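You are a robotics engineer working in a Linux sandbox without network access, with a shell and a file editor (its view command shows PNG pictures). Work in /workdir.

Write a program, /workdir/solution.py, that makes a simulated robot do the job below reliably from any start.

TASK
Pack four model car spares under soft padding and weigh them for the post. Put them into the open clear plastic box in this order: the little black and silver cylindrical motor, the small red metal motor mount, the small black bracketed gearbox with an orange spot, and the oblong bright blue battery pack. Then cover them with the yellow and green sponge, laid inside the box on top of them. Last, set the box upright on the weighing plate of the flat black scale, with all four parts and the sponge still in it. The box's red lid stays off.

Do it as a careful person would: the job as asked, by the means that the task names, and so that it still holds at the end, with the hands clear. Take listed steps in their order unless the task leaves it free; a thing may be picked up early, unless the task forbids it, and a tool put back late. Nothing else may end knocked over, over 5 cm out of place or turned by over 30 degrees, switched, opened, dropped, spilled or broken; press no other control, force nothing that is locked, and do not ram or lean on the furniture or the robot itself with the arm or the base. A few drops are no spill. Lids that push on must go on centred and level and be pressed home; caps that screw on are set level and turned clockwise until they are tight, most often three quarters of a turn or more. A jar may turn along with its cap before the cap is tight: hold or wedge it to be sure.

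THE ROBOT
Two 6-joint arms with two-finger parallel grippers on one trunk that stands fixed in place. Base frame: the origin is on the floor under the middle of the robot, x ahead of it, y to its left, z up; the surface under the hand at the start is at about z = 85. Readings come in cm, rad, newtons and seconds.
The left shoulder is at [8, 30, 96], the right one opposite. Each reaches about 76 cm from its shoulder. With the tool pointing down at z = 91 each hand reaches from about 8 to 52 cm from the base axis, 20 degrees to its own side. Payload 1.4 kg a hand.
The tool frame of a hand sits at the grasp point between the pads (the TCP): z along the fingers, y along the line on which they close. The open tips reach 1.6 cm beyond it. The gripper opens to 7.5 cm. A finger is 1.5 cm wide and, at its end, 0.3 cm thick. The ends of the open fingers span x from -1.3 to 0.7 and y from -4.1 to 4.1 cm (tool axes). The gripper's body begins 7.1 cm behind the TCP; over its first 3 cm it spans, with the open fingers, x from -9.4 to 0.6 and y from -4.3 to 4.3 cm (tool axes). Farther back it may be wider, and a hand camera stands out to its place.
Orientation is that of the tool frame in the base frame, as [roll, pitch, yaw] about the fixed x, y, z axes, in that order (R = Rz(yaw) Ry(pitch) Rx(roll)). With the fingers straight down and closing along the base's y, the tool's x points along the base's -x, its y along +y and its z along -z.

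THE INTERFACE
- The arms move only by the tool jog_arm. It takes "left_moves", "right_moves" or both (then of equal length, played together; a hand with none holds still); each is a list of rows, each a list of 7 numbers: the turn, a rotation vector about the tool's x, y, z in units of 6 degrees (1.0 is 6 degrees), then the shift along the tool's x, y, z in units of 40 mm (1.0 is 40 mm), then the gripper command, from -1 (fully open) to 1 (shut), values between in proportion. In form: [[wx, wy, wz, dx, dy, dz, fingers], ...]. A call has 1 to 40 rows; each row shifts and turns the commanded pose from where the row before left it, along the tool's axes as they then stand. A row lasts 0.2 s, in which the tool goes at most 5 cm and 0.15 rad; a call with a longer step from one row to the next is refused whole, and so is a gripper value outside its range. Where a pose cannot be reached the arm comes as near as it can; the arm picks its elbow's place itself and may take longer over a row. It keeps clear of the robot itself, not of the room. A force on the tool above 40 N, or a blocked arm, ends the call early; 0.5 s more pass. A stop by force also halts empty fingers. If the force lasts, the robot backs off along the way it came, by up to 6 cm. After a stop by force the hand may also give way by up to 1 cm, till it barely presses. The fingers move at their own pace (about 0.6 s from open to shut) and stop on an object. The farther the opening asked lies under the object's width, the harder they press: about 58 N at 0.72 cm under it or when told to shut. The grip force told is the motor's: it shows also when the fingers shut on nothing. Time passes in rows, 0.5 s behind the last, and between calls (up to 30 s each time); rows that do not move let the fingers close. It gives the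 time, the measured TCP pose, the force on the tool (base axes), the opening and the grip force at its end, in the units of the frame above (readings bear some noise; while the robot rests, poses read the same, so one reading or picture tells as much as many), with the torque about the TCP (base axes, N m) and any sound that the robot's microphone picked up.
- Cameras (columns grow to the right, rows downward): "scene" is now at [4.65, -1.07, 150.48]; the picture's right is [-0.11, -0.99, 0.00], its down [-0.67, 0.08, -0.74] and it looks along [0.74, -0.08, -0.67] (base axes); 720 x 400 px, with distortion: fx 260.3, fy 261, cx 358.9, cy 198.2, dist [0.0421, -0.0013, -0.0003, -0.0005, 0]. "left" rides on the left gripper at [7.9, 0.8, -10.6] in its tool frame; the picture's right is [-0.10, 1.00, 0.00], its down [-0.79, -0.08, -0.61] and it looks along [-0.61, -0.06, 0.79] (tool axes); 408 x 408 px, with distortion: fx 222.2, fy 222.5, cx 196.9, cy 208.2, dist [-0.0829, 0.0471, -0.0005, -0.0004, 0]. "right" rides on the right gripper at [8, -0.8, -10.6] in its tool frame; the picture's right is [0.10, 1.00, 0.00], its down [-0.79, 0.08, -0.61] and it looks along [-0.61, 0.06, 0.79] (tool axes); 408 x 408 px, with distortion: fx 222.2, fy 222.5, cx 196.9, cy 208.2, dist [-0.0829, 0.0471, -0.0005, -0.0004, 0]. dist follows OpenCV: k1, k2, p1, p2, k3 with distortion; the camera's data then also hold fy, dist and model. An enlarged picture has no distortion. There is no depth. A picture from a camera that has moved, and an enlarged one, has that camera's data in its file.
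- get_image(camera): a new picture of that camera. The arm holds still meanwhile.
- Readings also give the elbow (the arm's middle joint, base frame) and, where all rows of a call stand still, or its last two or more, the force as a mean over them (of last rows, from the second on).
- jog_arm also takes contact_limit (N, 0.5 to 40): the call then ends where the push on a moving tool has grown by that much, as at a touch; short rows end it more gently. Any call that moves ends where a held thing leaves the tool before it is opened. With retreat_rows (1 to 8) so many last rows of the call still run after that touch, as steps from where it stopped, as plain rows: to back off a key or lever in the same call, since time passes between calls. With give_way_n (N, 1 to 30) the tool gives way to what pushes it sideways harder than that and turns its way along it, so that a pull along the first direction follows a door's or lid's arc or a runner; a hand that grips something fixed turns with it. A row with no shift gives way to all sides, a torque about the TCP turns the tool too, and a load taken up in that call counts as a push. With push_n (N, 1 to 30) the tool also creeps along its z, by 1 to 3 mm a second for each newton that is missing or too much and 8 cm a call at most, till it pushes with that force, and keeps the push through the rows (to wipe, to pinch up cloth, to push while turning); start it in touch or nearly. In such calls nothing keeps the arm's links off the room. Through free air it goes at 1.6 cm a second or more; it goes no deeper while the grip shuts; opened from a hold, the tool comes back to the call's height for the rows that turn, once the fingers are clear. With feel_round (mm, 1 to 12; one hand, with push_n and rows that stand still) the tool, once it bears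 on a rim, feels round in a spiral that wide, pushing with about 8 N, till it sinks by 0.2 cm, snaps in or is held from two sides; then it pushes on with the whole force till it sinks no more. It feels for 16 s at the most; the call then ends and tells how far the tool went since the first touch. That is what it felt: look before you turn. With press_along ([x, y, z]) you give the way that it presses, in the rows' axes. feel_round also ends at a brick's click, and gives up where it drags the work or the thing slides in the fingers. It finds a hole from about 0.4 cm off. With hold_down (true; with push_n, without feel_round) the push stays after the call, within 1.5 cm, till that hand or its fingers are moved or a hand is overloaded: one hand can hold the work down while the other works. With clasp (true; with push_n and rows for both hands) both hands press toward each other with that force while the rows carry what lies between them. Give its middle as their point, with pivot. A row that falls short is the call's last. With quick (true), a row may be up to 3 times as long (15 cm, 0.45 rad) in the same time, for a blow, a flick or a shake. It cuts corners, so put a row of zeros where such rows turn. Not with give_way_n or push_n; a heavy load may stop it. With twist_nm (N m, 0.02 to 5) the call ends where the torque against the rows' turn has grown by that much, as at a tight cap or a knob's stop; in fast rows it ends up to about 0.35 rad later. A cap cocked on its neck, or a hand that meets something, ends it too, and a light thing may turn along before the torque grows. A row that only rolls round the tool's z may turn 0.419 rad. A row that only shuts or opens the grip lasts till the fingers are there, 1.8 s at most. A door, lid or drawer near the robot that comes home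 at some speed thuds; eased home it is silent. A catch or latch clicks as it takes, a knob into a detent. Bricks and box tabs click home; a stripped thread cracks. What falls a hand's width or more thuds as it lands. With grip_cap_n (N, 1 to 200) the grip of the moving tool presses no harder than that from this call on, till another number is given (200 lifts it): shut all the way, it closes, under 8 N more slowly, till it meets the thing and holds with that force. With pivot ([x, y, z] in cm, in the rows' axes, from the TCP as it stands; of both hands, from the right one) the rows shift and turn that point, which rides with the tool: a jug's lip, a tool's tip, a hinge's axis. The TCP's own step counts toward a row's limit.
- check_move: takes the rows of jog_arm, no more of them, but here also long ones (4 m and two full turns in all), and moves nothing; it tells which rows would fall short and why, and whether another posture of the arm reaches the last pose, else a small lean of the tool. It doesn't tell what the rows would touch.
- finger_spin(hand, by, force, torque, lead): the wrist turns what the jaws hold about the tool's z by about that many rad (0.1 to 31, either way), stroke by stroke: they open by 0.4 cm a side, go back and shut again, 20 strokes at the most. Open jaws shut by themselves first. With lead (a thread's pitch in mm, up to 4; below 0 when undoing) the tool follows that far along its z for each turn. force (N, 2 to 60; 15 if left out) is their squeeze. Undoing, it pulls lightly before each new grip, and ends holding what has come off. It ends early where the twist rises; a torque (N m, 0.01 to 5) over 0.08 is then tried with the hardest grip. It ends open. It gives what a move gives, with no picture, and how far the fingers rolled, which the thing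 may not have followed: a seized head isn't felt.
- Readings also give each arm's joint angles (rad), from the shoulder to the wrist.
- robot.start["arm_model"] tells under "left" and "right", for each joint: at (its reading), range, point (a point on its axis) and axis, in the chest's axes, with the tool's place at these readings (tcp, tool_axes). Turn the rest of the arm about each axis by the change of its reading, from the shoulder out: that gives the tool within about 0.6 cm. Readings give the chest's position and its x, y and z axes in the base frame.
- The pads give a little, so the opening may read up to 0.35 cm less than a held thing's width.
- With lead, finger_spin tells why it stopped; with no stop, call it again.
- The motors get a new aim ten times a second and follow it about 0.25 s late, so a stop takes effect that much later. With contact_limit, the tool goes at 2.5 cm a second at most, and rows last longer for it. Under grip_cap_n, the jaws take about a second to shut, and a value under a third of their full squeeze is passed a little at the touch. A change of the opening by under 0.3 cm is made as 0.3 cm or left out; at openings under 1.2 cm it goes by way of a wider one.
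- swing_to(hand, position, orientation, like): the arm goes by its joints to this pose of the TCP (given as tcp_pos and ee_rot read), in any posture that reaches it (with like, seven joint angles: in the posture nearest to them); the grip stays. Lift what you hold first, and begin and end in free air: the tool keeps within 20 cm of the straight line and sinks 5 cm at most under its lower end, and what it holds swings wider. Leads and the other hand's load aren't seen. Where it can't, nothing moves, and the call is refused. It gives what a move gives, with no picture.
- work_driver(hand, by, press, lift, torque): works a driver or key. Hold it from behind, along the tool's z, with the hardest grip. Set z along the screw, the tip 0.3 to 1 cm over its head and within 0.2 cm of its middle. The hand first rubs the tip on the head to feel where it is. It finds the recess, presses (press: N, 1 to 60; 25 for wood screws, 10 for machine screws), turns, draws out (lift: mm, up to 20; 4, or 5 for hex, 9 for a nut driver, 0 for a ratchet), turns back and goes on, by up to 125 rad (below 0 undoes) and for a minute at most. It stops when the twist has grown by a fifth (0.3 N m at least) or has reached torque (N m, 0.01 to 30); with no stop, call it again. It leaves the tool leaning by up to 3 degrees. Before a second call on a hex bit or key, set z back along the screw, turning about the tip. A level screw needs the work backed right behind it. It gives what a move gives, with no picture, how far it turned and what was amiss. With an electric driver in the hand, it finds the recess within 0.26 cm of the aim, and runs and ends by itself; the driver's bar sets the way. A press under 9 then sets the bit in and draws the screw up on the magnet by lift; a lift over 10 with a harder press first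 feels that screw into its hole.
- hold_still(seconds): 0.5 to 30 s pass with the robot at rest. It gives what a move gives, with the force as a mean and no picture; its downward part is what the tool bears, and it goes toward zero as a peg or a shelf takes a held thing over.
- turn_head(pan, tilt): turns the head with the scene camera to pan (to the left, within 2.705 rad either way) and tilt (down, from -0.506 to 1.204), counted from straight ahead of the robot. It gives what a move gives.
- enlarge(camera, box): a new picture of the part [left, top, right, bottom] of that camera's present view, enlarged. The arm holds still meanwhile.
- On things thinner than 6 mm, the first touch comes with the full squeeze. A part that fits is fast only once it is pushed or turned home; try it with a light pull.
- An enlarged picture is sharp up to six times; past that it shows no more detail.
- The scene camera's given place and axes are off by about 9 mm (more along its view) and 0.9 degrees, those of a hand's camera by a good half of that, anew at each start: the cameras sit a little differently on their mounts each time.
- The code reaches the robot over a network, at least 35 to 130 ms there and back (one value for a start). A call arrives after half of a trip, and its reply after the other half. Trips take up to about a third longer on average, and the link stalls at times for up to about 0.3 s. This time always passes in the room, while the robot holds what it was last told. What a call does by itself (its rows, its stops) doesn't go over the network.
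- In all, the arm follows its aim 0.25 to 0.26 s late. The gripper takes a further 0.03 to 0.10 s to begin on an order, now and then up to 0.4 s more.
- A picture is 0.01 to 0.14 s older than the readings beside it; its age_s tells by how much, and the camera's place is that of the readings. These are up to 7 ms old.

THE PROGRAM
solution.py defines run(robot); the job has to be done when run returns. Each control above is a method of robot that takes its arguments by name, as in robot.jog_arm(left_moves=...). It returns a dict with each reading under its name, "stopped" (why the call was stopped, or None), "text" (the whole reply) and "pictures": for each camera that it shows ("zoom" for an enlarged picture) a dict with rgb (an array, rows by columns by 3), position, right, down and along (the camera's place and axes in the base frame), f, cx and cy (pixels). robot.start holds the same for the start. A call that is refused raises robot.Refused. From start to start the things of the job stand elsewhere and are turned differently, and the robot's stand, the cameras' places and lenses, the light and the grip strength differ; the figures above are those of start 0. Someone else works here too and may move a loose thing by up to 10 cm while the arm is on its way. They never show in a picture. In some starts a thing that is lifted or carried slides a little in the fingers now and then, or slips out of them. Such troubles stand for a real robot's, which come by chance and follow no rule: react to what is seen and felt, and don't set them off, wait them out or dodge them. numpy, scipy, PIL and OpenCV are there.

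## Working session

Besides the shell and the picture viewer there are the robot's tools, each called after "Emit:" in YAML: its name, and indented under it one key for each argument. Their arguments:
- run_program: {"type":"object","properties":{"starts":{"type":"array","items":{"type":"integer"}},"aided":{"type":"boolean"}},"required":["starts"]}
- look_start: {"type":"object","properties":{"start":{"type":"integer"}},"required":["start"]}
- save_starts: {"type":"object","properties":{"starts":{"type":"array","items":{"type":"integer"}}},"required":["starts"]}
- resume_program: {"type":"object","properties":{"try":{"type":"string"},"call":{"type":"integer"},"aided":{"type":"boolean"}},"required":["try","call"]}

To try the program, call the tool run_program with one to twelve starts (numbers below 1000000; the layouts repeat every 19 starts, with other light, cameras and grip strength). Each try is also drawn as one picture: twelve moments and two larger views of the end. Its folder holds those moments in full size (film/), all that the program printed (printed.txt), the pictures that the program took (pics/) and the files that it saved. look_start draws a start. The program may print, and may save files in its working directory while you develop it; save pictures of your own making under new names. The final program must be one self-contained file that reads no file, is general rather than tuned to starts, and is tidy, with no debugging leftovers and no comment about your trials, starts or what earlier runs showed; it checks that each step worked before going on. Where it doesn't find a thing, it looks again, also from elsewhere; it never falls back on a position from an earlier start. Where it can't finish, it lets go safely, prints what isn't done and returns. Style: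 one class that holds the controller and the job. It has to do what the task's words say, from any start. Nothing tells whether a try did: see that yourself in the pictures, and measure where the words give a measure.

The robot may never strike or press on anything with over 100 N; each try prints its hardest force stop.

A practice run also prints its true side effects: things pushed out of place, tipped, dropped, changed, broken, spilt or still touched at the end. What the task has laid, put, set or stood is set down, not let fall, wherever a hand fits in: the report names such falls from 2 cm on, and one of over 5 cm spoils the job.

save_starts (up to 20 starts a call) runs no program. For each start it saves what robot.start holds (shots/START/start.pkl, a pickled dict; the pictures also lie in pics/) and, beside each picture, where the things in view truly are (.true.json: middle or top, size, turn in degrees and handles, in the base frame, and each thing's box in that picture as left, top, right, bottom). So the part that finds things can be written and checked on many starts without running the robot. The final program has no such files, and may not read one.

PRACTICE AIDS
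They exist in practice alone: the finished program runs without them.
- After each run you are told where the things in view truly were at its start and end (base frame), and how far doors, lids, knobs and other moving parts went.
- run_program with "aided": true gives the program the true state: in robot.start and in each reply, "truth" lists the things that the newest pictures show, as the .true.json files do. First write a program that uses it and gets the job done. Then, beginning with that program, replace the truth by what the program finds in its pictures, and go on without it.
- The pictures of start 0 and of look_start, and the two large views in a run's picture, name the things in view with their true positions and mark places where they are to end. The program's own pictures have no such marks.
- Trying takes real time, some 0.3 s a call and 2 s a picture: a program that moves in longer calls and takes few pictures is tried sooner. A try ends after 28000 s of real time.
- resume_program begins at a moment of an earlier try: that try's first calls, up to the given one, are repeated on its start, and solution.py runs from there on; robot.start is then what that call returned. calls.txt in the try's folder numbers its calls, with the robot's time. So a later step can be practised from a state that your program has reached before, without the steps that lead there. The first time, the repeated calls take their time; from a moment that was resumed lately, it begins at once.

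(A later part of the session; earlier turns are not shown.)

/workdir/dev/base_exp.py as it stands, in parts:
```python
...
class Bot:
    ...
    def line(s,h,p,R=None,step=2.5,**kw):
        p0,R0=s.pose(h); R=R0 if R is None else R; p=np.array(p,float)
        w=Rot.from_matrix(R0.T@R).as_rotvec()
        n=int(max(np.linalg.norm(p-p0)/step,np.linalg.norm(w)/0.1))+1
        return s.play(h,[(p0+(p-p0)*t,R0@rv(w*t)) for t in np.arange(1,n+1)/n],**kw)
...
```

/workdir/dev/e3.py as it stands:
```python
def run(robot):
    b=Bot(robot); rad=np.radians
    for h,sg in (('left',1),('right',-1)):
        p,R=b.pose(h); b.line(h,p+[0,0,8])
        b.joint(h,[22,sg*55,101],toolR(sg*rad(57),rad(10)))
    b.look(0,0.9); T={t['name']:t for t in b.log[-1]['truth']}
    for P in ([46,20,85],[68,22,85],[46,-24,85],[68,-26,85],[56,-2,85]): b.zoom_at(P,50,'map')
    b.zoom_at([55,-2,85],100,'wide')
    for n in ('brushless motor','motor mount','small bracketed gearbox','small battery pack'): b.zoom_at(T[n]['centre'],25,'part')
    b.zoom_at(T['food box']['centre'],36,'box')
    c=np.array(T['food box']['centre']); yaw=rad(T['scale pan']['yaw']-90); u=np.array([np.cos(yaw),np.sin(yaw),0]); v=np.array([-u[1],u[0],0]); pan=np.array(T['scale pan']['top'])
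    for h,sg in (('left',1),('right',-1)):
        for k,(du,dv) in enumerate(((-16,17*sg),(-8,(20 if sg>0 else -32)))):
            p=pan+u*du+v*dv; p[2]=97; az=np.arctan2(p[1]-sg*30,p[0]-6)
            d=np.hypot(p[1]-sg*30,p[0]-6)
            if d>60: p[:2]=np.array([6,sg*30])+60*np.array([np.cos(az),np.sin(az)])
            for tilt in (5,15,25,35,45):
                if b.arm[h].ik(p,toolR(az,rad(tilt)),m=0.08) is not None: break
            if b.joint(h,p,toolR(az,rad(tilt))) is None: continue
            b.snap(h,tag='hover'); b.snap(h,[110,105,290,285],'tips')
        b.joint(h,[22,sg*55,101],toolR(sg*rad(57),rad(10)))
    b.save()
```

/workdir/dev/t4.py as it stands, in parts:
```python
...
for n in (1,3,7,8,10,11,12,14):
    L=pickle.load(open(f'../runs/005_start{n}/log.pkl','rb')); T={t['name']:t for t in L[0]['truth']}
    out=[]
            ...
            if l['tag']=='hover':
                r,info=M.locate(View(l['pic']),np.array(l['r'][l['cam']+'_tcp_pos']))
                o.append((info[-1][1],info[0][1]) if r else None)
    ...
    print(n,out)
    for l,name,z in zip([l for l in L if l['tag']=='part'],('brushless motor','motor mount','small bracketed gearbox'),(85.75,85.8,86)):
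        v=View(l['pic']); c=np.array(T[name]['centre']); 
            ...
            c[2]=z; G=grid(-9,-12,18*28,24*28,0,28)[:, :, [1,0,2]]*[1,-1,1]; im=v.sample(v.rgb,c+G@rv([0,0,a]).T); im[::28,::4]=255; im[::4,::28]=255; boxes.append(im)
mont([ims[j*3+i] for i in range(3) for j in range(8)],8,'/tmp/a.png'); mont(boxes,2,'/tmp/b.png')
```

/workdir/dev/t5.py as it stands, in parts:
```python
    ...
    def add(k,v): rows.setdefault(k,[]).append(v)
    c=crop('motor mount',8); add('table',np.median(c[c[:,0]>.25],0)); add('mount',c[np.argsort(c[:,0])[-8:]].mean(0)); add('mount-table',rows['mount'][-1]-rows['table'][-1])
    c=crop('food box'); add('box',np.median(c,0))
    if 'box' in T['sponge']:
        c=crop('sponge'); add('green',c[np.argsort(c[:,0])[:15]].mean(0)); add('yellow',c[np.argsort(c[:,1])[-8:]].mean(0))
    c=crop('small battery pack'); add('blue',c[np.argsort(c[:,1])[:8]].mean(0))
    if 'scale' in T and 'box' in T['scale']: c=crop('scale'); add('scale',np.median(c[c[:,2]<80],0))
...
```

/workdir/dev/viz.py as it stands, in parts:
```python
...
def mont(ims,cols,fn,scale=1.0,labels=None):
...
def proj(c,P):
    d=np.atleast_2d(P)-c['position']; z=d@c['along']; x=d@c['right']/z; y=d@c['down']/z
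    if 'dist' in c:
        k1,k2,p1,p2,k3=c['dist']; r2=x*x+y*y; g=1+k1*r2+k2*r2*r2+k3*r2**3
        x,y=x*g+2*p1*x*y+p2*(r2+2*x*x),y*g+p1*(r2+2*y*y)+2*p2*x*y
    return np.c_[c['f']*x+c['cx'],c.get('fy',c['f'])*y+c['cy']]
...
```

```bash
cd /workdir/dev && cat > p1_head.py <<'EOF'
"""Pack four model car spares under a sponge in a clear box and set the box on the scale.

The head camera maps the table and finds the things on it. The arms' readings are some degrees off,
so each hand finds its true pose by matching the table's grain in its own camera against that map.
Lengths are in cm and angles in rad. A tool pose is [x, y, z, heading, tilt, lean]: the heading
points away from the hand's camera, the tilt turns the fingers from straight down toward the heading,
and the lean turns them along the line on which they close.
"""
from types import SimpleNamespace as Record

import cv2
import numpy as np
from scipy.ndimage import map_coordinates
from scipy.optimize import least_squares
from scipy.spatial.transform import Rotation

TABLE = 85.0
SIDES = {"left": 1, "right": -1}
UP = np.array([0, 0, 1.0, 0, 0, 0])
rad = np.radians


# ---------------------------------------------------------------------------------------- shapes

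def outline(half_x, half_y, corner):
    """Points round a rectangle with rounded corners."""
    turn = np.concatenate([np.linspace(k, k + 1, 5) for k in range(4)]) * np.pi / 2
    signs = np.repeat([[1, 1], [-1, 1], [-1, -1], [1, -1]], 5, axis=0)
    return signs * [half_x - corner, half_y - corner] + corner * np.c_[np.cos(turn), np.sin(turn)]


def prism(half_x, half_y, height, corner=0.1, at=(0, 0)):
    ring = outline(half_x, half_y, corner) + at
    return np.vstack([np.insert(ring, 2, z, axis=1) for z in (0, height)])


def roller(radius, start, end, height):
    """A cylinder that lies along y with its axis at this height."""
    ring = outline(radius, radius, radius) + [0, height]
    return np.vstack([np.insert(ring, 1, y, axis=1) for y in (start, end)])


# Each thing is a union of convex pieces that stand on z = 0. Its grips are the directions in which
# the fingers may close on it, as (degrees from its x axis, width, cost).
SHAPES = {
    "motor": Record(
        size=(1.6, 2.1, 1.5), grips=[(0, 1.6, 0.0), (90, 2.1, 1.5)],
        pieces=[roller(0.71, -1.05, 0.85, 0.75), prism(0.8, 0.1, 1.5, at=(0, 0.95)),
                roller(0.1, 1.0, 1.9, 0.75)]),
    "mount": Record(
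        size=(1.4, 1.9, 1.0), grips=[(0, 1.4, 0.0), (90, 1.9, 0.5)],
        pieces=[prism(0.7, 0.68, 0.8, at=(0, -0.27)), prism(0.23, 0.48, 1.0, at=(0.47, 0.47))]),
    "gearbox": Record(
        size=(2.3, 2.4, 1.2), grips=[(0, 2.3, 0.0), (90, 2.4, 0.3)],
        pieces=[prism(0.72, 0.72, 1.1, 0.72, at=(-0.3, 0.2)), prism(0.45, 0.45, 1.1, 0.45, at=(0.7, 0.05)),
                prism(0.27, 1.2, 0.8, at=(-0.85, 0))]),
    "battery": Record(
        size=(3.8, 2.3, 1.0), grips=[(90, 2.3, 0.0), (0, 3.8, 0.5)], pieces=[prism(1.9, 1.13, 0.95, 0.2)]),
    "sponge": Record(size=(9.0, 6.0, 3.2), grips=[(90, 6.0, 0.0)], pieces=[prism(4.5, 3.0, 3.2, 0.6)]),
    "scale": Record(size=(22.0, 17.0, 1.8), pieces=[prism(11.0, 8.5, 1.8, 2.0)]),
    "box": Record(size=(16.2, 9.0, 6.1), pieces=[np.vstack([
        np.insert(outline(7.15, 3.65, 2.0), 2, 0, axis=1), np.insert(outline(8.1, 4.5, 2.6), 2, 6.1, axis=1)])]),
}
PARTS = ("motor", "mount", "gearbox", "battery")
RIM_WIDTH, BOX_FLOOR, WALL_SLOPE = 0.5, 0.2, 0.08
PLATE_OFFSET, DISPLAY_OFFSET = -1.8, 8.6  # along the scale's x axis

# A finger, at these z of the tool: its thickness and the x of its back edge.
FINGER_Z = (-6.5, -5.0, -4.0, -3.0, -2.0, -1.0, 0.0, 1.0, 1.3, 1.6)
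FINGER_THICKNESS = (2.3, 2.3, 1.95, 1.52, 1.11, 0.72, 0.53, 0.355, 0.29, 0.2)
FINGER_BACK = (-9.4, -8.5, -5.7, -4.2, -3.34, -2.74, -2.09, -1.34, -0.98, -0.4)
FINGER_FRONT, FULL_OPENING = 0.5, 7.5


def turn(vector):
    return Rotation.from_rotvec(vector).as_matrix()


def to_world(thing, points):
    """Points in a thing's own frame (origin in the middle of its foot) in the base frame."""
    return np.asarray(points, float) @ turn([0, 0, thing.yaw]).T + thing.at


def to_local(thing, points):
    return (points - thing.at) @ turn([0, 0, thing.yaw])


def wrap(angle, period=2 * np.pi):
    return (angle + period / 2) % period - period / 2


def finger_edges(opening, z):
    """Four edges of each finger at these z: outer front, inner back, inner front and outer back."""
    thick, back = np.interp(z, FINGER_Z, FINGER_THICKNESS), np.interp(z, FINGER_Z, FINGER_BACK)
    front, inner = np.full(len(z), FINGER_FRONT), np.full(len(z), opening / 2)
    edges = [(front, inner + thick), (back, inner), (front, inner), (back, inner + thick)]
    return np.array([[np.c_[x, side * y, z] for x, y in edges] for side in (-1, 1)])


# --------------------------------------------------------------------------------------- cameras

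def make_view(picture):
    axes = Rotation.from_matrix(np.c_[picture["right"], picture["down"], picture["along"]]).as_matrix()
    logs = np.log(cv2.GaussianBlur(picture["rgb"].astype(np.float32), (0, 0), 0.5) + 10)
    return Record(logs=logs, seen=np.ones(logs.shape[:2], np.float32), eye=np.array(picture["position"], float),
                  axes=axes, focal=np.array([picture["f"], picture.get("fy", picture["f"])]),
                  centre=np.array([picture["cx"], picture["cy"]]), dist=picture.get("dist", np.zeros(5)))


def changed(record, **fields):
    return Record(**{**vars(record), **fields})


def nudged(view, nudge, pivot):
    """The view with its camera turned about the pivot by nudge[:3] and shifted by nudge[3:]."""
    spin = turn(nudge[:3])
    return changed(view, eye=pivot + nudge[3:] + spin @ (view.eye - pivot), axes=spin @ view.axes)


def project(view, points):
    local = (points - view.eye) @ view.axes
    x, y = np.moveaxis(local[..., :2] / np.maximum(local[..., 2:], 1e-3), -1, 0)
    k1, k2, p1, p2 = view.dist[:4]
    r2 = np.minimum(x * x + y * y, 4)
    gain = 1 + k1 * r2 + k2 * r2 * r2
    return np.stack([x * gain + 2 * p1 * x * y + p2 * (r2 + 2 * x * x),
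                     y * gain + 2 * p2 * x * y + p1 * (r2 + 2 * y * y)], -1) * view.focal + view.centre


def cast(eye, directions, z):
    """Where rays from the eye meet the level z."""
    return eye + directions * (z - eye[..., 2:]) / np.minimum(directions[..., 2:], -1e-3)


def level_grid(low, high, z, per_cm):
    x, y = np.meshgrid(*(np.arange(a, b, 1 / per_cm) for a, b in zip(low, high)))
    return np.dstack([x, y, np.full(x.shape, z)])


def sample(view, image, points):
    pixels = np.clip(project(view, points), -99, 9999).astype(np.float32)
    return cv2.remap(image, pixels[..., 0], pixels[..., 1], cv2.INTER_LINEAR)


def stitch(views, low, high, per_cm):
    """One view straight down on the table, from views that share their eye."""
    grid = level_grid(low, high, TABLE, per_cm)
    seen = [sample(view, cv2.erode(view.seen, None, borderValue=0), grid) > 0.99 for view in views]
    count = np.sum(seen, 0, dtype=np.float32)
    logs = sum(sample(view, view.logs, grid) * mask[..., None] for view, mask in zip(views, seen))
    eye = views[0].eye
    return Record(logs=logs / np.maximum(count, 1)[..., None], seen=np.minimum(count, 1), eye=eye,
                  axes=np.diag([1.0, 1.0, -1.0]), focal=np.full(2, per_cm * (eye[2] - TABLE)),
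                  centre=(eye[:2] - low) * per_cm, dist=np.zeros(5), grid=grid, per_cm=per_cm)


def blur(image, sigma, mask=None):
    if mask is None:
        return cv2.GaussianBlur(image.astype(np.float32), (0, 0), sigma)
    return blur(image * mask, sigma) / (blur(mask, sigma) + 1e-4)


def disc(radius):
    return cv2.getStructuringElement(cv2.MORPH_ELLIPSE, (2 * round(radius) + 1,) * 2)


def grown(mask, radius):
    """The mask widened by so many pixels, or narrowed if that is below zero."""
    return (cv2.dilate if radius > 0 else cv2.erode)(mask.astype(np.uint8), disc(abs(radius))) > 0


def hues(logs):
    """Redness and yellowness of each pixel; both are near zero for grey."""
    return logs[..., 0] - logs[..., 1:].mean(-1), logs[..., 1] - logs[..., 2]


def bare_table(view):
    red, yellow = hues(view.logs)
    return (red > 0.25) & (red < 1.25) & (np.abs(yellow - 0.04) < 0.3 * red) & (view.seen > 0)


# ----------------------------------------------------------------------- finding the hand's pose

GRAIN_PER_CM = 8


def grain(view, grid):
    """The table's fine pattern in colour and in gloss, seen from above, and where it shows."""
    red, grey = np.exp(view.logs[..., 0]) - 9, np.exp(view.logs[..., 1:].mean(-1)) - 9
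    layers = sample(view, np.dstack([np.log(np.maximum(red ** 2.2 - grey ** 2.2, 1)) / 2.2, np.log(grey),
                                     bare_table(view)]).astype(np.float32), grid)
    mask = grown(layers[..., 2] > 0.99, -2).astype(np.float32)
    bands = [(blur(layers[..., k], 1.1, mask) - blur(layers[..., k], wide, mask)) * mask
             for k, wide in enumerate((3.5, 6))]
    return np.dstack([band / np.sqrt(blur(band * band, 5, mask) + 1e-6) for band in bands]), mask


def match_grain(chart, view, half, reach):
    """Middles of table patches as the view places them, and where the chart has the same patches."""
    origin = chart.grid[0, 0, :2]
    span = min(2.2 * (view.eye[2] - TABLE), 30)
    low, high = (np.clip((view.eye[:2] + s * span - origin) * GRAIN_PER_CM, 0, chart.grid.shape[1::-1]).astype(int)
                 for s in (-1, 1))
    grid = chart.grid[low[1]:high[1], low[0]:high[0]]
    if min(grid.shape[:2]) < 8:
        return np.zeros((2, 0, 3))
    pattern, mask = grain(view, grid)
    half, reach = int(half * GRAIN_PER_CM), int(reach * GRAIN_PER_CM)
    padded = np.pad(chart.pattern, [(half + reach,) * 2] * 2 + [(0, 0)])[low[1]:, low[0]:]
    size, pairs = 2 * (half + reach) + 1, []
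    for i in range(half, mask.shape[0] - half, 12):
        for j in range(half, mask.shape[1] - half, 12):
            patch = np.s_[i - half:i + half + 1, j - half:j + half + 1]
            if mask[patch].mean() < 0.6:
                continue
            score = cv2.matchTemplate(padded[i:i + size, j:j + size], pattern[patch], cv2.TM_CCORR)
            row, col = np.unravel_index(score.argmax(), score.shape)
            if 0 < row < 2 * reach and 0 < col < 2 * reach and score.max() > 0.4 * mask[patch].sum():
                peaks = (score[row, col - 1:col + 2], score[row - 1:row + 2, col])
                fine = [0.5 * (a - c) / (a - 2 * b + c - 1e-9) for a, b, c in peaks]
                middle = grid[patch][mask[patch] > 0].mean(0)
                pairs.append((middle, middle + np.r_[np.add([col, row], fine) - reach, 0] / GRAIN_PER_CM))
    return np.array(pairs).reshape(-1, 2, 3).transpose(1, 0, 2)


def misses(view, rays, targets):
    """How far rays (in the camera's axes) land on the table from their targets."""
    return (cast(view.eye, rays @ view.axes.T, TABLE) - targets)[:, :2]


def register(chart, view, pivot):
    """The nudge about the pivot that makes a hand's view agree with the chart, or None."""
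    nudge = np.zeros(6)
    for half, reach, tolerance in ((2.5, 5.0, 0.7), (2.0, 1.5, 0.35), (1.5, 0.6, 0.18)):
        now = nudged(view, nudge, pivot)
        sources, targets = match_grain(chart, now, half, reach)
        if len(sources) < 12:
            return None
        rays = (sources - now.eye) @ now.axes
        good = cv2.estimateAffine2D(sources[:, :2].copy(), targets[:, :2].copy(),
                                    ransacReprojThreshold=tolerance)[1].ravel() > 0
        for _ in range(3):
            nudge = least_squares(
                lambda x: np.r_[misses(nudged(view, x, pivot), rays, targets)[good].ravel() * 3 / tolerance,
                                x[:3] / 0.08, x[3:]], nudge, loss="soft_l1").x
            good = np.linalg.norm(misses(nudged(view, nudge, pivot), rays, targets), axis=1) < tolerance
    if good.sum() < max(20, 0.5 * len(good)):
        return None
    return Record(nudge=nudge, rays=rays[good], targets=targets[good])


def head_nudge(head, sightings):
    """The correction of the head camera's pose that best agrees with the hands' views and readings."""
    def errors(x):
        fixed = nudged(head, x[:6], head.eye)
        rows = [x[:3] / 0.01, x[3:6] / 0.6]
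        for sighting, nudge in zip(sightings, x[6:].reshape(-1, 6)):
            targets = cast(fixed.eye, (sighting.targets - head.eye) @ head.axes @ fixed.axes.T, TABLE)
            view = nudged(sighting.view, nudge, sighting.tcp)
            rows += [misses(view, sighting.rays, targets).ravel() / 0.15, nudge[:3] / 0.08, nudge[3:] / 0.35]
        return np.concatenate(rows)
    return least_squares(errors, np.concatenate([np.zeros(6)] + [s.nudge for s in sightings])).x[:6]


def camera_shift(views):
    """How far a hand camera sits from its given place, from the edges of the open fingers.

    The views are in the tool's frame."""
    lines = finger_edges(FULL_OPENING, np.arange(1.4, -4.1, -0.15))[:, :2]
    lines = [lines[0, 0], lines[1, 0], lines[0, 1, :26], lines[1, 1, :26]]
    lines += [np.linspace([FINGER_FRONT, y, 1.6], [FINGER_FRONT, y + 0.15, 1.6], 7) for y in (-3.98, 3.83)]
    points = np.vstack([(line[1:] + line[:-1]) / 2 for line in lines])
    along = np.vstack([np.diff(project(views[0], line), axis=0) for line in lines])
    along /= np.linalg.norm(along, axis=1, keepdims=True)
    slopes = [(view, np.gradient(blur(view.logs[..., k], 0.6))) for view in views for k in (0, 1)]
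    best = np.zeros(3)
    for span, steps in ((1.6, 21), (0.2, 9), (0.05, 5)):
        shifts = best + np.stack(np.meshgrid(*[np.linspace(-span, span, steps)] * 3), -1).reshape(-1, 3)
        score = 0
        for view, (down, right) in slopes:
            where = np.moveaxis(project(view, points - shifts[:, None])[..., ::-1], -1, 0)
            across = (map_coordinates(right, where, order=1) * along[:, 1]
                      - map_coordinates(down, where, order=1) * along[:, 0])
            score = score + np.sqrt(np.abs(across)).sum(1)
        best = shifts[score.argmax()]
    return best


EOF
cat > p2_find.py <<'EOF'
# ---------------------------------------------------------------------------- finding the things

def paint(view, pieces):
    """The pixels of the view that these convex pieces cover."""
    mask = np.zeros(view.seen.shape, np.uint8)
    for piece in pieces:
        corners = np.clip(project(view, piece), -2000, 2000) * 16
        cv2.fillConvexPoly(mask, cv2.convexHull(corners.astype(np.int32)), 1, shift=4)
    return mask > 0


def silhouette(view, name, thing):
    return paint(view, [to_world(thing, piece) for piece in SHAPES[name].pieces])


def read_colours(view, table=None):
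    """Adds masks of the colours that the things have to a view from above.

    The table is the convex outline of its top; without it, it is taken from the view."""
    red, yellow = hues(view.logs)
    bare = grown(bare_table(view), -1)
    if table is None:
        _, labels, stats, _ = cv2.connectedComponentsWithStats(grown(bare, -0.4 * view.per_cm).astype(np.uint8))
        top = grown(labels == 1 + stats[1:, cv2.CC_STAT_AREA].argmax(), 0.4 * view.per_cm)
        table = np.insert(cv2.convexHull(view.grid[top][:, :2].astype(np.float32))[:, 0], 2, TABLE, axis=1)
    small = [cv2.resize(a.astype(np.float32), None, fx=0.25, fy=0.25, interpolation=cv2.INTER_AREA)
             for a in (red * bare, view.logs[..., 0] * bare, bare)]
    weight = blur(small[2], 0.6 * view.per_cm) + 0.02
    usual_red, usual_light = (
        cv2.resize((blur(a, 0.6 * view.per_cm) + 0.02 * a.sum() / (small[2].sum() + 1)) / weight, red.shape[::-1])
        for a in small[:2])
    known = paint(view, [table]) & (view.seen > 0)
    blue = known & (yellow < -0.35) & (red < 0)
    sponge = known & ((yellow > 0.2) & (red < 0) | (yellow > 0.5) & (red < 0.8 * yellow))
    grey = known & (red < 0.55 * usual_red) & ~blue & ~sponge
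    vivid = known & (red > usual_red + 0.45) & (yellow < 0.3)
    return changed(view, table=table, known=known, blue=blue, sponge=sponge, green=sponge & (red < 0), grey=grey,
                   vivid=vivid, light=view.logs[..., 1] - usual_light)


def best_stencil(view, evidence, stencil, near, span, yaws):
    """The place and turn, within span of near, at which a stencil drawn at near fits the evidence best."""
    span, best = int(span * view.per_cm), Record(score=-np.inf)
    padded = np.pad(evidence.astype(np.float32), span)
    for yaw in yaws:
        weights = stencil(Record(at=near, yaw=yaw)).astype(np.float32)
        left, top, width, height = cv2.boundingRect((weights != 0).astype(np.uint8))
        if width:
            score = cv2.matchTemplate(padded[top:top + height + 2 * span, left:left + width + 2 * span],
                                      weights[top:top + height, left:left + width], cv2.TM_CCORR)
            _, value, _, place = cv2.minMaxLoc(score)
            if value > best.score:
                shift = np.subtract(place, span) / view.per_cm
                best = Record(at=near + np.r_[shift, 0], yaw=wrap(yaw), score=value)
    return best


def contrast_stencil(view, inside, border):
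    outside = grown(inside, border * view.per_cm) & ~inside
    return (inside / max(inside.sum(), 1) - outside / max(outside.sum(), 1)) / 2


def settle(view, evidence, stencil, near, span, yaws, fine=rad(1)):
    """Searches coarsely, then finely round the best place. Gives None if the stencil is out of view."""
    best = best_stencil(view, evidence, stencil, near, span, yaws)
    if best.score == -np.inf:
        return None
    return best_stencil(view, evidence, stencil, best.at, 1.5, best.yaw + fine * np.arange(-4, 5))


def fit_solid(view, name, mask, near, span, yaws, unknown=False):
    """Fits a thing's silhouette to a mask. A score of 1 is a perfect fit."""
    evidence = (2.0 * mask - 1) * (view.known & ~np.asarray(unknown))
    border = 0.4 if name in PARTS else 1.0
    return settle(view, evidence, lambda pose: contrast_stencil(view, silhouette(view, name, pose), border),
                  near, span, yaws, rad(2 if name in PARTS else 1))


def fit_box(view, near, span, yaws):
    """Fits the box by its rim, which is a milky ring. A score of 1 is a perfect fit."""
    milk = view.logs[..., 1:].min(-1)
    ridge = np.clip((blur(milk, 0.08 * view.per_cm) - blur(milk, 0.5 * view.per_cm, view.seen)) / 0.04, -1, 1)
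    length, width, height = SHAPES["box"].size

    def stencil(pose):
        rings = (np.insert(outline(length / 2 - d, width / 2 - d, 2.6 - d), 2, height - 0.1, axis=1)
                 for d in (-0.4, 0.05, RIM_WIDTH, RIM_WIDTH + 0.3))
        beyond, outer, inner, within = (paint(view, [to_world(pose, ring)]) for ring in rings)
        rim, beside = outer & ~inner, beyond & ~outer | inner & ~within
        return (rim / max(rim.sum(), 1) - beside / max(beside.sum(), 1)) / 2
    box = best_stencil(view, ridge * view.seen, stencil, near, span, yaws)
    if box.score == -np.inf:
        return None
    magnified = (view.eye[2] - TABLE) / (view.eye[2] - near[2] - height)
    return settle(view, ridge * view.seen, stencil, near + (box.at - near) / magnified, 1.5, [box.yaw])


def blobs(view, mask, least, most):
    """The mask's connected pieces with an area (cm2) in this range, largest first."""
    closed = grown(grown(mask, 0.2 * view.per_cm), -0.2 * view.per_cm)
    _, labels, stats, _ = cv2.connectedComponentsWithStats(closed.astype(np.uint8))
    areas = stats[:, cv2.CC_STAT_AREA] / view.per_cm ** 2
    return [labels == k for k in np.argsort(-areas) if k and least < areas[k] < most]


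def foot(view, mask, height):
    """The place on the table of a thing of this height that shows as this mask."""
    middle = cast(view.eye, view.grid[mask].mean(0) - view.eye, TABLE + height / 2)
    return np.r_[middle[:2], TABLE]


def within_reach(point):
    return np.hypot(point[0] - 8, abs(point[1]) - 30) < 78


def find_scale(view, box):
    """The scale, with its x axis toward the display."""
    hidden = grown(silhouette(view, "box", box), 2) if box else False
    grey = view.grey & ~np.asarray(hidden)
    places = [foot(view, blob, 1.8) for blob in blobs(view, grown(grey, -1.5 * view.per_cm), 60, 600)]
    fits = [fit_solid(view, "scale", view.grey, at, 7, rad(np.arange(0, 180, 6)), hidden)
            for at in places if within_reach(at)]
    scale = max(filter(None, fits), key=lambda fit: fit.score, default=None)
    if scale is None or scale.score < 0.55:
        return None

    def display_contrast(yaw):
        window = np.insert(outline(0.9, 2.6, 0.1) + [DISPLAY_OFFSET, 0], 2, 1.8, axis=1)
        inside = paint(view, [to_world(changed(scale, yaw=yaw), window)])
        return (contrast_stencil(view, inside, 0.8) * view.light).sum()
    return changed(scale, yaw=wrap(max(scale.yaw, scale.yaw + np.pi, key=display_contrast)))


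def find_sponge(view):
    places = [foot(view, blob, 6.4) for blob in blobs(view, view.green, 20, 110)]
    fits = [fit_solid(view, "sponge", view.sponge, at, 3, rad(np.arange(0, 180, 6)))
            for at in places if within_reach(at)]
    return max((fit for fit in fits if fit and fit.score > 0.6), key=lambda fit: fit.score, default=None)


def part_mask(view, name):
    """The pixels that may belong to this part."""
    if name == "mount":
        return view.vivid
    return view.grey | (view.blue if name == "battery" else view.vivid)


def find_parts(view, taken):
    """Rough places of the small parts that lie free of the taken pixels."""
    found = {}
    for name, mask, least, most in (("battery", view.blue, 2.5, 18), ("mount", view.vivid, 1.0, 7),
                                    (None, view.grey, 1.8, 13)):
        for blob in blobs(view, mask & ~taken, least, most):
            at = foot(view, blob, 1.1)
            depth = cv2.distanceTransform(blob.astype(np.uint8), cv2.DIST_L2, 3).max() / view.per_cm
            around = grown(blob, 1.2 * view.per_cm) & ~grown(blob, 0.6 * view.per_cm) & view.known & ~taken
            alone = (around & bare_table(view)).sum() > 0.5 * around.sum()
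            kind = name or ("motor" if (view.light[blob] > -0.15).mean() > 0.14 else "gearbox")
            if within_reach(at) and alone and (name or depth > 0.45) and kind not in found:
                found[kind] = Record(at=at, yaw=0.0, share=(view.light[blob] > -0.15).mean())
                taken = taken | grown(paint(view, [view.grid[blob]]), 0.7 * view.per_cm if name == "battery" else 2)
    return found


def find_things(view):
    """All things of the job that a view from above shows, and a mask of whatever else stands there."""
    middle = np.r_[view.grid[view.known].mean(0)[:2], TABLE]
    box = fit_box(view, middle, 55, rad(np.arange(0, 180, 4)))
    if box and box.score < 0.35:
        box = None
    things = {"box": box, "scale": find_scale(view, box), "sponge": find_sponge(view)}
    things = {name: thing for name, thing in things.items() if thing}
    taken = np.zeros_like(view.known)
    for name, thing in things.items():
        taken |= grown(silhouette(view, name, thing), 0.35 * view.per_cm)
    things.update(find_parts(view, taken))
    other = grown(view.known & ~taken & ~bare_table(view), -0.3 * view.per_cm)
    return things, np.sum([np.zeros_like(other)] + blobs(view, other, 14, np.inf), 0) > 0


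EOF
cat > t7.py <<'EOF'
import pickle,time,sys
exec(open('p1_head.py').read()+open('p2_find.py').read())
from viz import mont
np.set_printoptions(suppress=True,precision=2,linewidth=200)
N={'motor':'brushless motor','mount':'motor mount','gearbox':'small bracketed gearbox','battery':'small battery pack','sponge':'sponge','box':'food box','scale':'scale pan'}
LOW,HIGH=np.array([28.,-58]),np.array([92.,50]); ims=[]
for n in (1,3,7,8,10,11,12,14):
    L=pickle.load(open(f'../runs/005_start{n}/log.pkl','rb')); T={t['name']:t for t in L[0]['truth']}
    tiles=[make_view(l['pic']) for l in L if l['tag'] in('map','wide')]; t0=time.time()
    chart=stitch(tiles,LOW,HIGH,8); chart.pattern=grain(chart,chart.grid)[0]; S=[]; sh=[]
    for h in SIDES:
        ls=[l for l in L if l['tag']=='hover' and l['cam']==h]; tv=[]
        for l in ls:
            v=make_view(l['pic']); R=Rotation.from_euler('xyz',l['r'][h+'_ee_rot']).as_matrix(); p=np.array(l['r'][h+'_tcp_pos']); tv.append((v,p,R,changed(v,eye=R.T@(v.eye-p),axes=R.T@v.axes)))
        d=camera_shift([t[3] for t in tv]); sh.append(d-camera_shift([tv[0][3]]))
        for v,p,R,_ in tv:
            v=changed(v,eye=v.eye+R@d); s=register(chart,v,p); S.append(changed(s,view=v,tcp=p))
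    x=head_nudge(tiles[0],S); eye=tiles[0].eye; t1=time.time()
    view=read_colours(stitch([nudged(t,x,eye) for t in tiles],LOW,HIGH,8)); things,other=find_things(view)
    print(n,'head',np.degrees(x[:3]),x[3:],'shift diff',np.abs(sh).max().round(2),'t %.1f %.1f'%(t1-t0,time.time()-t1))
    o=''
    for k in N:
        if k not in things: o+=f' {k} MISSING'; continue
        th=things[k]; at=th.at
        if k=='scale': at=to_world(th,[PLATE_OFFSET,0,0])
        if k in PARTS:
            l=[l for l in L if l['tag']=='part'][PARTS.index(k)]; z=read_colours(stitch([nudged(make_view(l['pic']),x,eye)],at[:2]-6,at[:2]+6,20),view.table)
            sh=th.share; th=fit_solid(z,k,part_mask(z,k),at,1.5,rad(np.arange(0,360,10))); at=th.at
        tr=T[N[k]]; e=at[:2]-np.array(tr.get('centre',tr.get('top')))[:2]
        ye=np.degrees(wrap(th.yaw-rad(tr['yaw']-(90 if k=='scale' else 0)),np.pi if k in('box','battery') else 2*np.pi)) if 'yaw' in tr else 0
        o+=f' {k[:3]} {e[0]:.1f},{e[1]:.1f} {ye:.0f}d s{th.score:.2f}'+(f' b{sh:.2f}' if k in('motor','gearbox') else '')+' |'
    print(o)
    im=(np.exp(view.logs)-10).clip(0,255).astype(np.uint8); im[view.grey]=(200,200,200); im[view.vivid]=(255,0,255); im[view.blue]=(0,0,255); im[view.sponge]=(0,255,0); im[~view.known]//=3; im[other]=im[other]//2+np.uint8([0,0,100]); ims.append(im.transpose(1,0,2)[::-1,::-1])
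mont(ims,3,'/tmp/a.png',0.55)
EOF
python3 t7.py
```

```text
1 head [ 0.19 -0.01  0.41] [ 0.51  0.8  -0.39] shift diff 0.12 t 4.1 1.4
 mot 0.4,-0.3 2d s0.79 b0.34 | mou 0.2,-0.2 6d s0.75 | gea 0.4,-0.1 -3d s0.70 b0.01 | bat 0.4,-0.3 -1d s0.93 | spo 0.4,0.1 0d s0.94 | box 0.3,0.0 0d s0.55 | sca 0.0,-0.1 0d s0.82 |
3 head [ 0.22 -0.21  0.08] [ 1.8   0.07 -1.08] shift diff 0.08 t 4.6 1.4
 mot 0.2,0.1 0d s0.55 b0.20 | mou 0.2,0.1 0d s0.82 | gea 0.0,0.0 -6d s0.73 b0.01 | bat 0.1,0.0 -0d s0.94 | spo 0.3,-0.1 0d s0.82 | box 0.1,0.0 -1d s0.58 | sca 0.1,-0.0 0d s0.78 |
7 head [-0.16  0.59  0.53] [0.19 0.03 0.09] shift diff 0.08 t 4.6 1.8
 mot 0.3,0.1 -0d s0.82 b0.32 | mou 0.1,0.1 4d s0.81 | gea 0.2,0.1 -3d s0.72 b0.02 | bat 0.2,0.1 -1d s0.95 | spo 0.3,0.0 0d s0.86 | box 0.1,0.1 -1d s0.61 | sca -0.1,0.2 0d s0.84 |
8 head [ 0.58 -0.47  0.25] [ 0.98 -0.01 -1.44] shift diff 0.03 t 4.6 1.6
 mot -0.2,-0.4 2d s0.63 b0.37 | mou -0.1,-0.4 -3d s0.83 | gea -0.1,-0.4 -2d s0.54 b0.02 | bat -0.2,-0.5 1d s0.95 | spo 0.3,-0.5 0d s0.86 | box -0.1,-0.4 -1d s0.62 | sca -0.0,-0.3 0d s0.79 |
10 head [0.37 0.55 0.43] [ 1.3  -0.48 -0.3 ] shift diff 0.07 t 4.1 1.3
 mot 0.2,-0.1 0d s0.66 b0.52 | mou -0.1,-0.3 -2d s0.79 | gea 0.1,-0.1 -1d s0.58 b0.11 | bat 0.2,-0.2 -1d s0.93 | spo 0.2,0.0 0d s0.87 | box 0.2,0.0 0d s0.59 | sca 0.9,0.5 0d s0.83 |
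11 head [ 0.22 -0.1   0.37] [-0.26  0.34  0.66] shift diff 0.03 t 4.6 1.4
 mot 0.4,-0.1 -2d s0.71 b0.20 | mou 0.1,-0.1 -7d s0.75 | gea 0.0,-0.3 -3d s0.74 b0.02 | bat 0.2,-0.1 -2d s0.93 | spo 0.3,0.3 0d s0.86 | box 0.1,0.2 -1d s0.50 | sca -0.3,0.3 0d s0.75 |
12 head [-0.33  0.72 -0.02] [ 0.98 -0.12 -0.27] shift diff 0.07 t 4.5 1.4
 mot 0.5,0.1 172d s0.59 b0.24 | mou 0.2,-0.1 4d s0.79 | gea -0.0,-0.1 -3d s0.69 b0.01 | bat 0.2,-0.1 0d s0.91 | spo 0.3,0.2 0d s0.75 | box 0.1,0.1 0d s0.55 | sca -0.1,0.2 0d s0.76 |
14 head [ 0.64 -1.14  0.28] [ 1.84  0.33 -0.71] shift diff 0.13 t 4.0 1.2
 mot 0.2,-0.0 0d s0.68 b0.43 | mou -0.1,-0.1 -3d s0.83 | gea -0.2,0.3 110d s0.66 b0.09 | bat 0.1,-0.0 -2d s0.93 | spo 0.2,0.4 0d s0.74 | box 0.1,0.4 1d s0.58 | sca 0.3,0.4 -2d s0.82 |<string>:190: RuntimeWarning: invalid value encountered in power
<string>:190: RuntimeWarning: invalid value encountered in log
```

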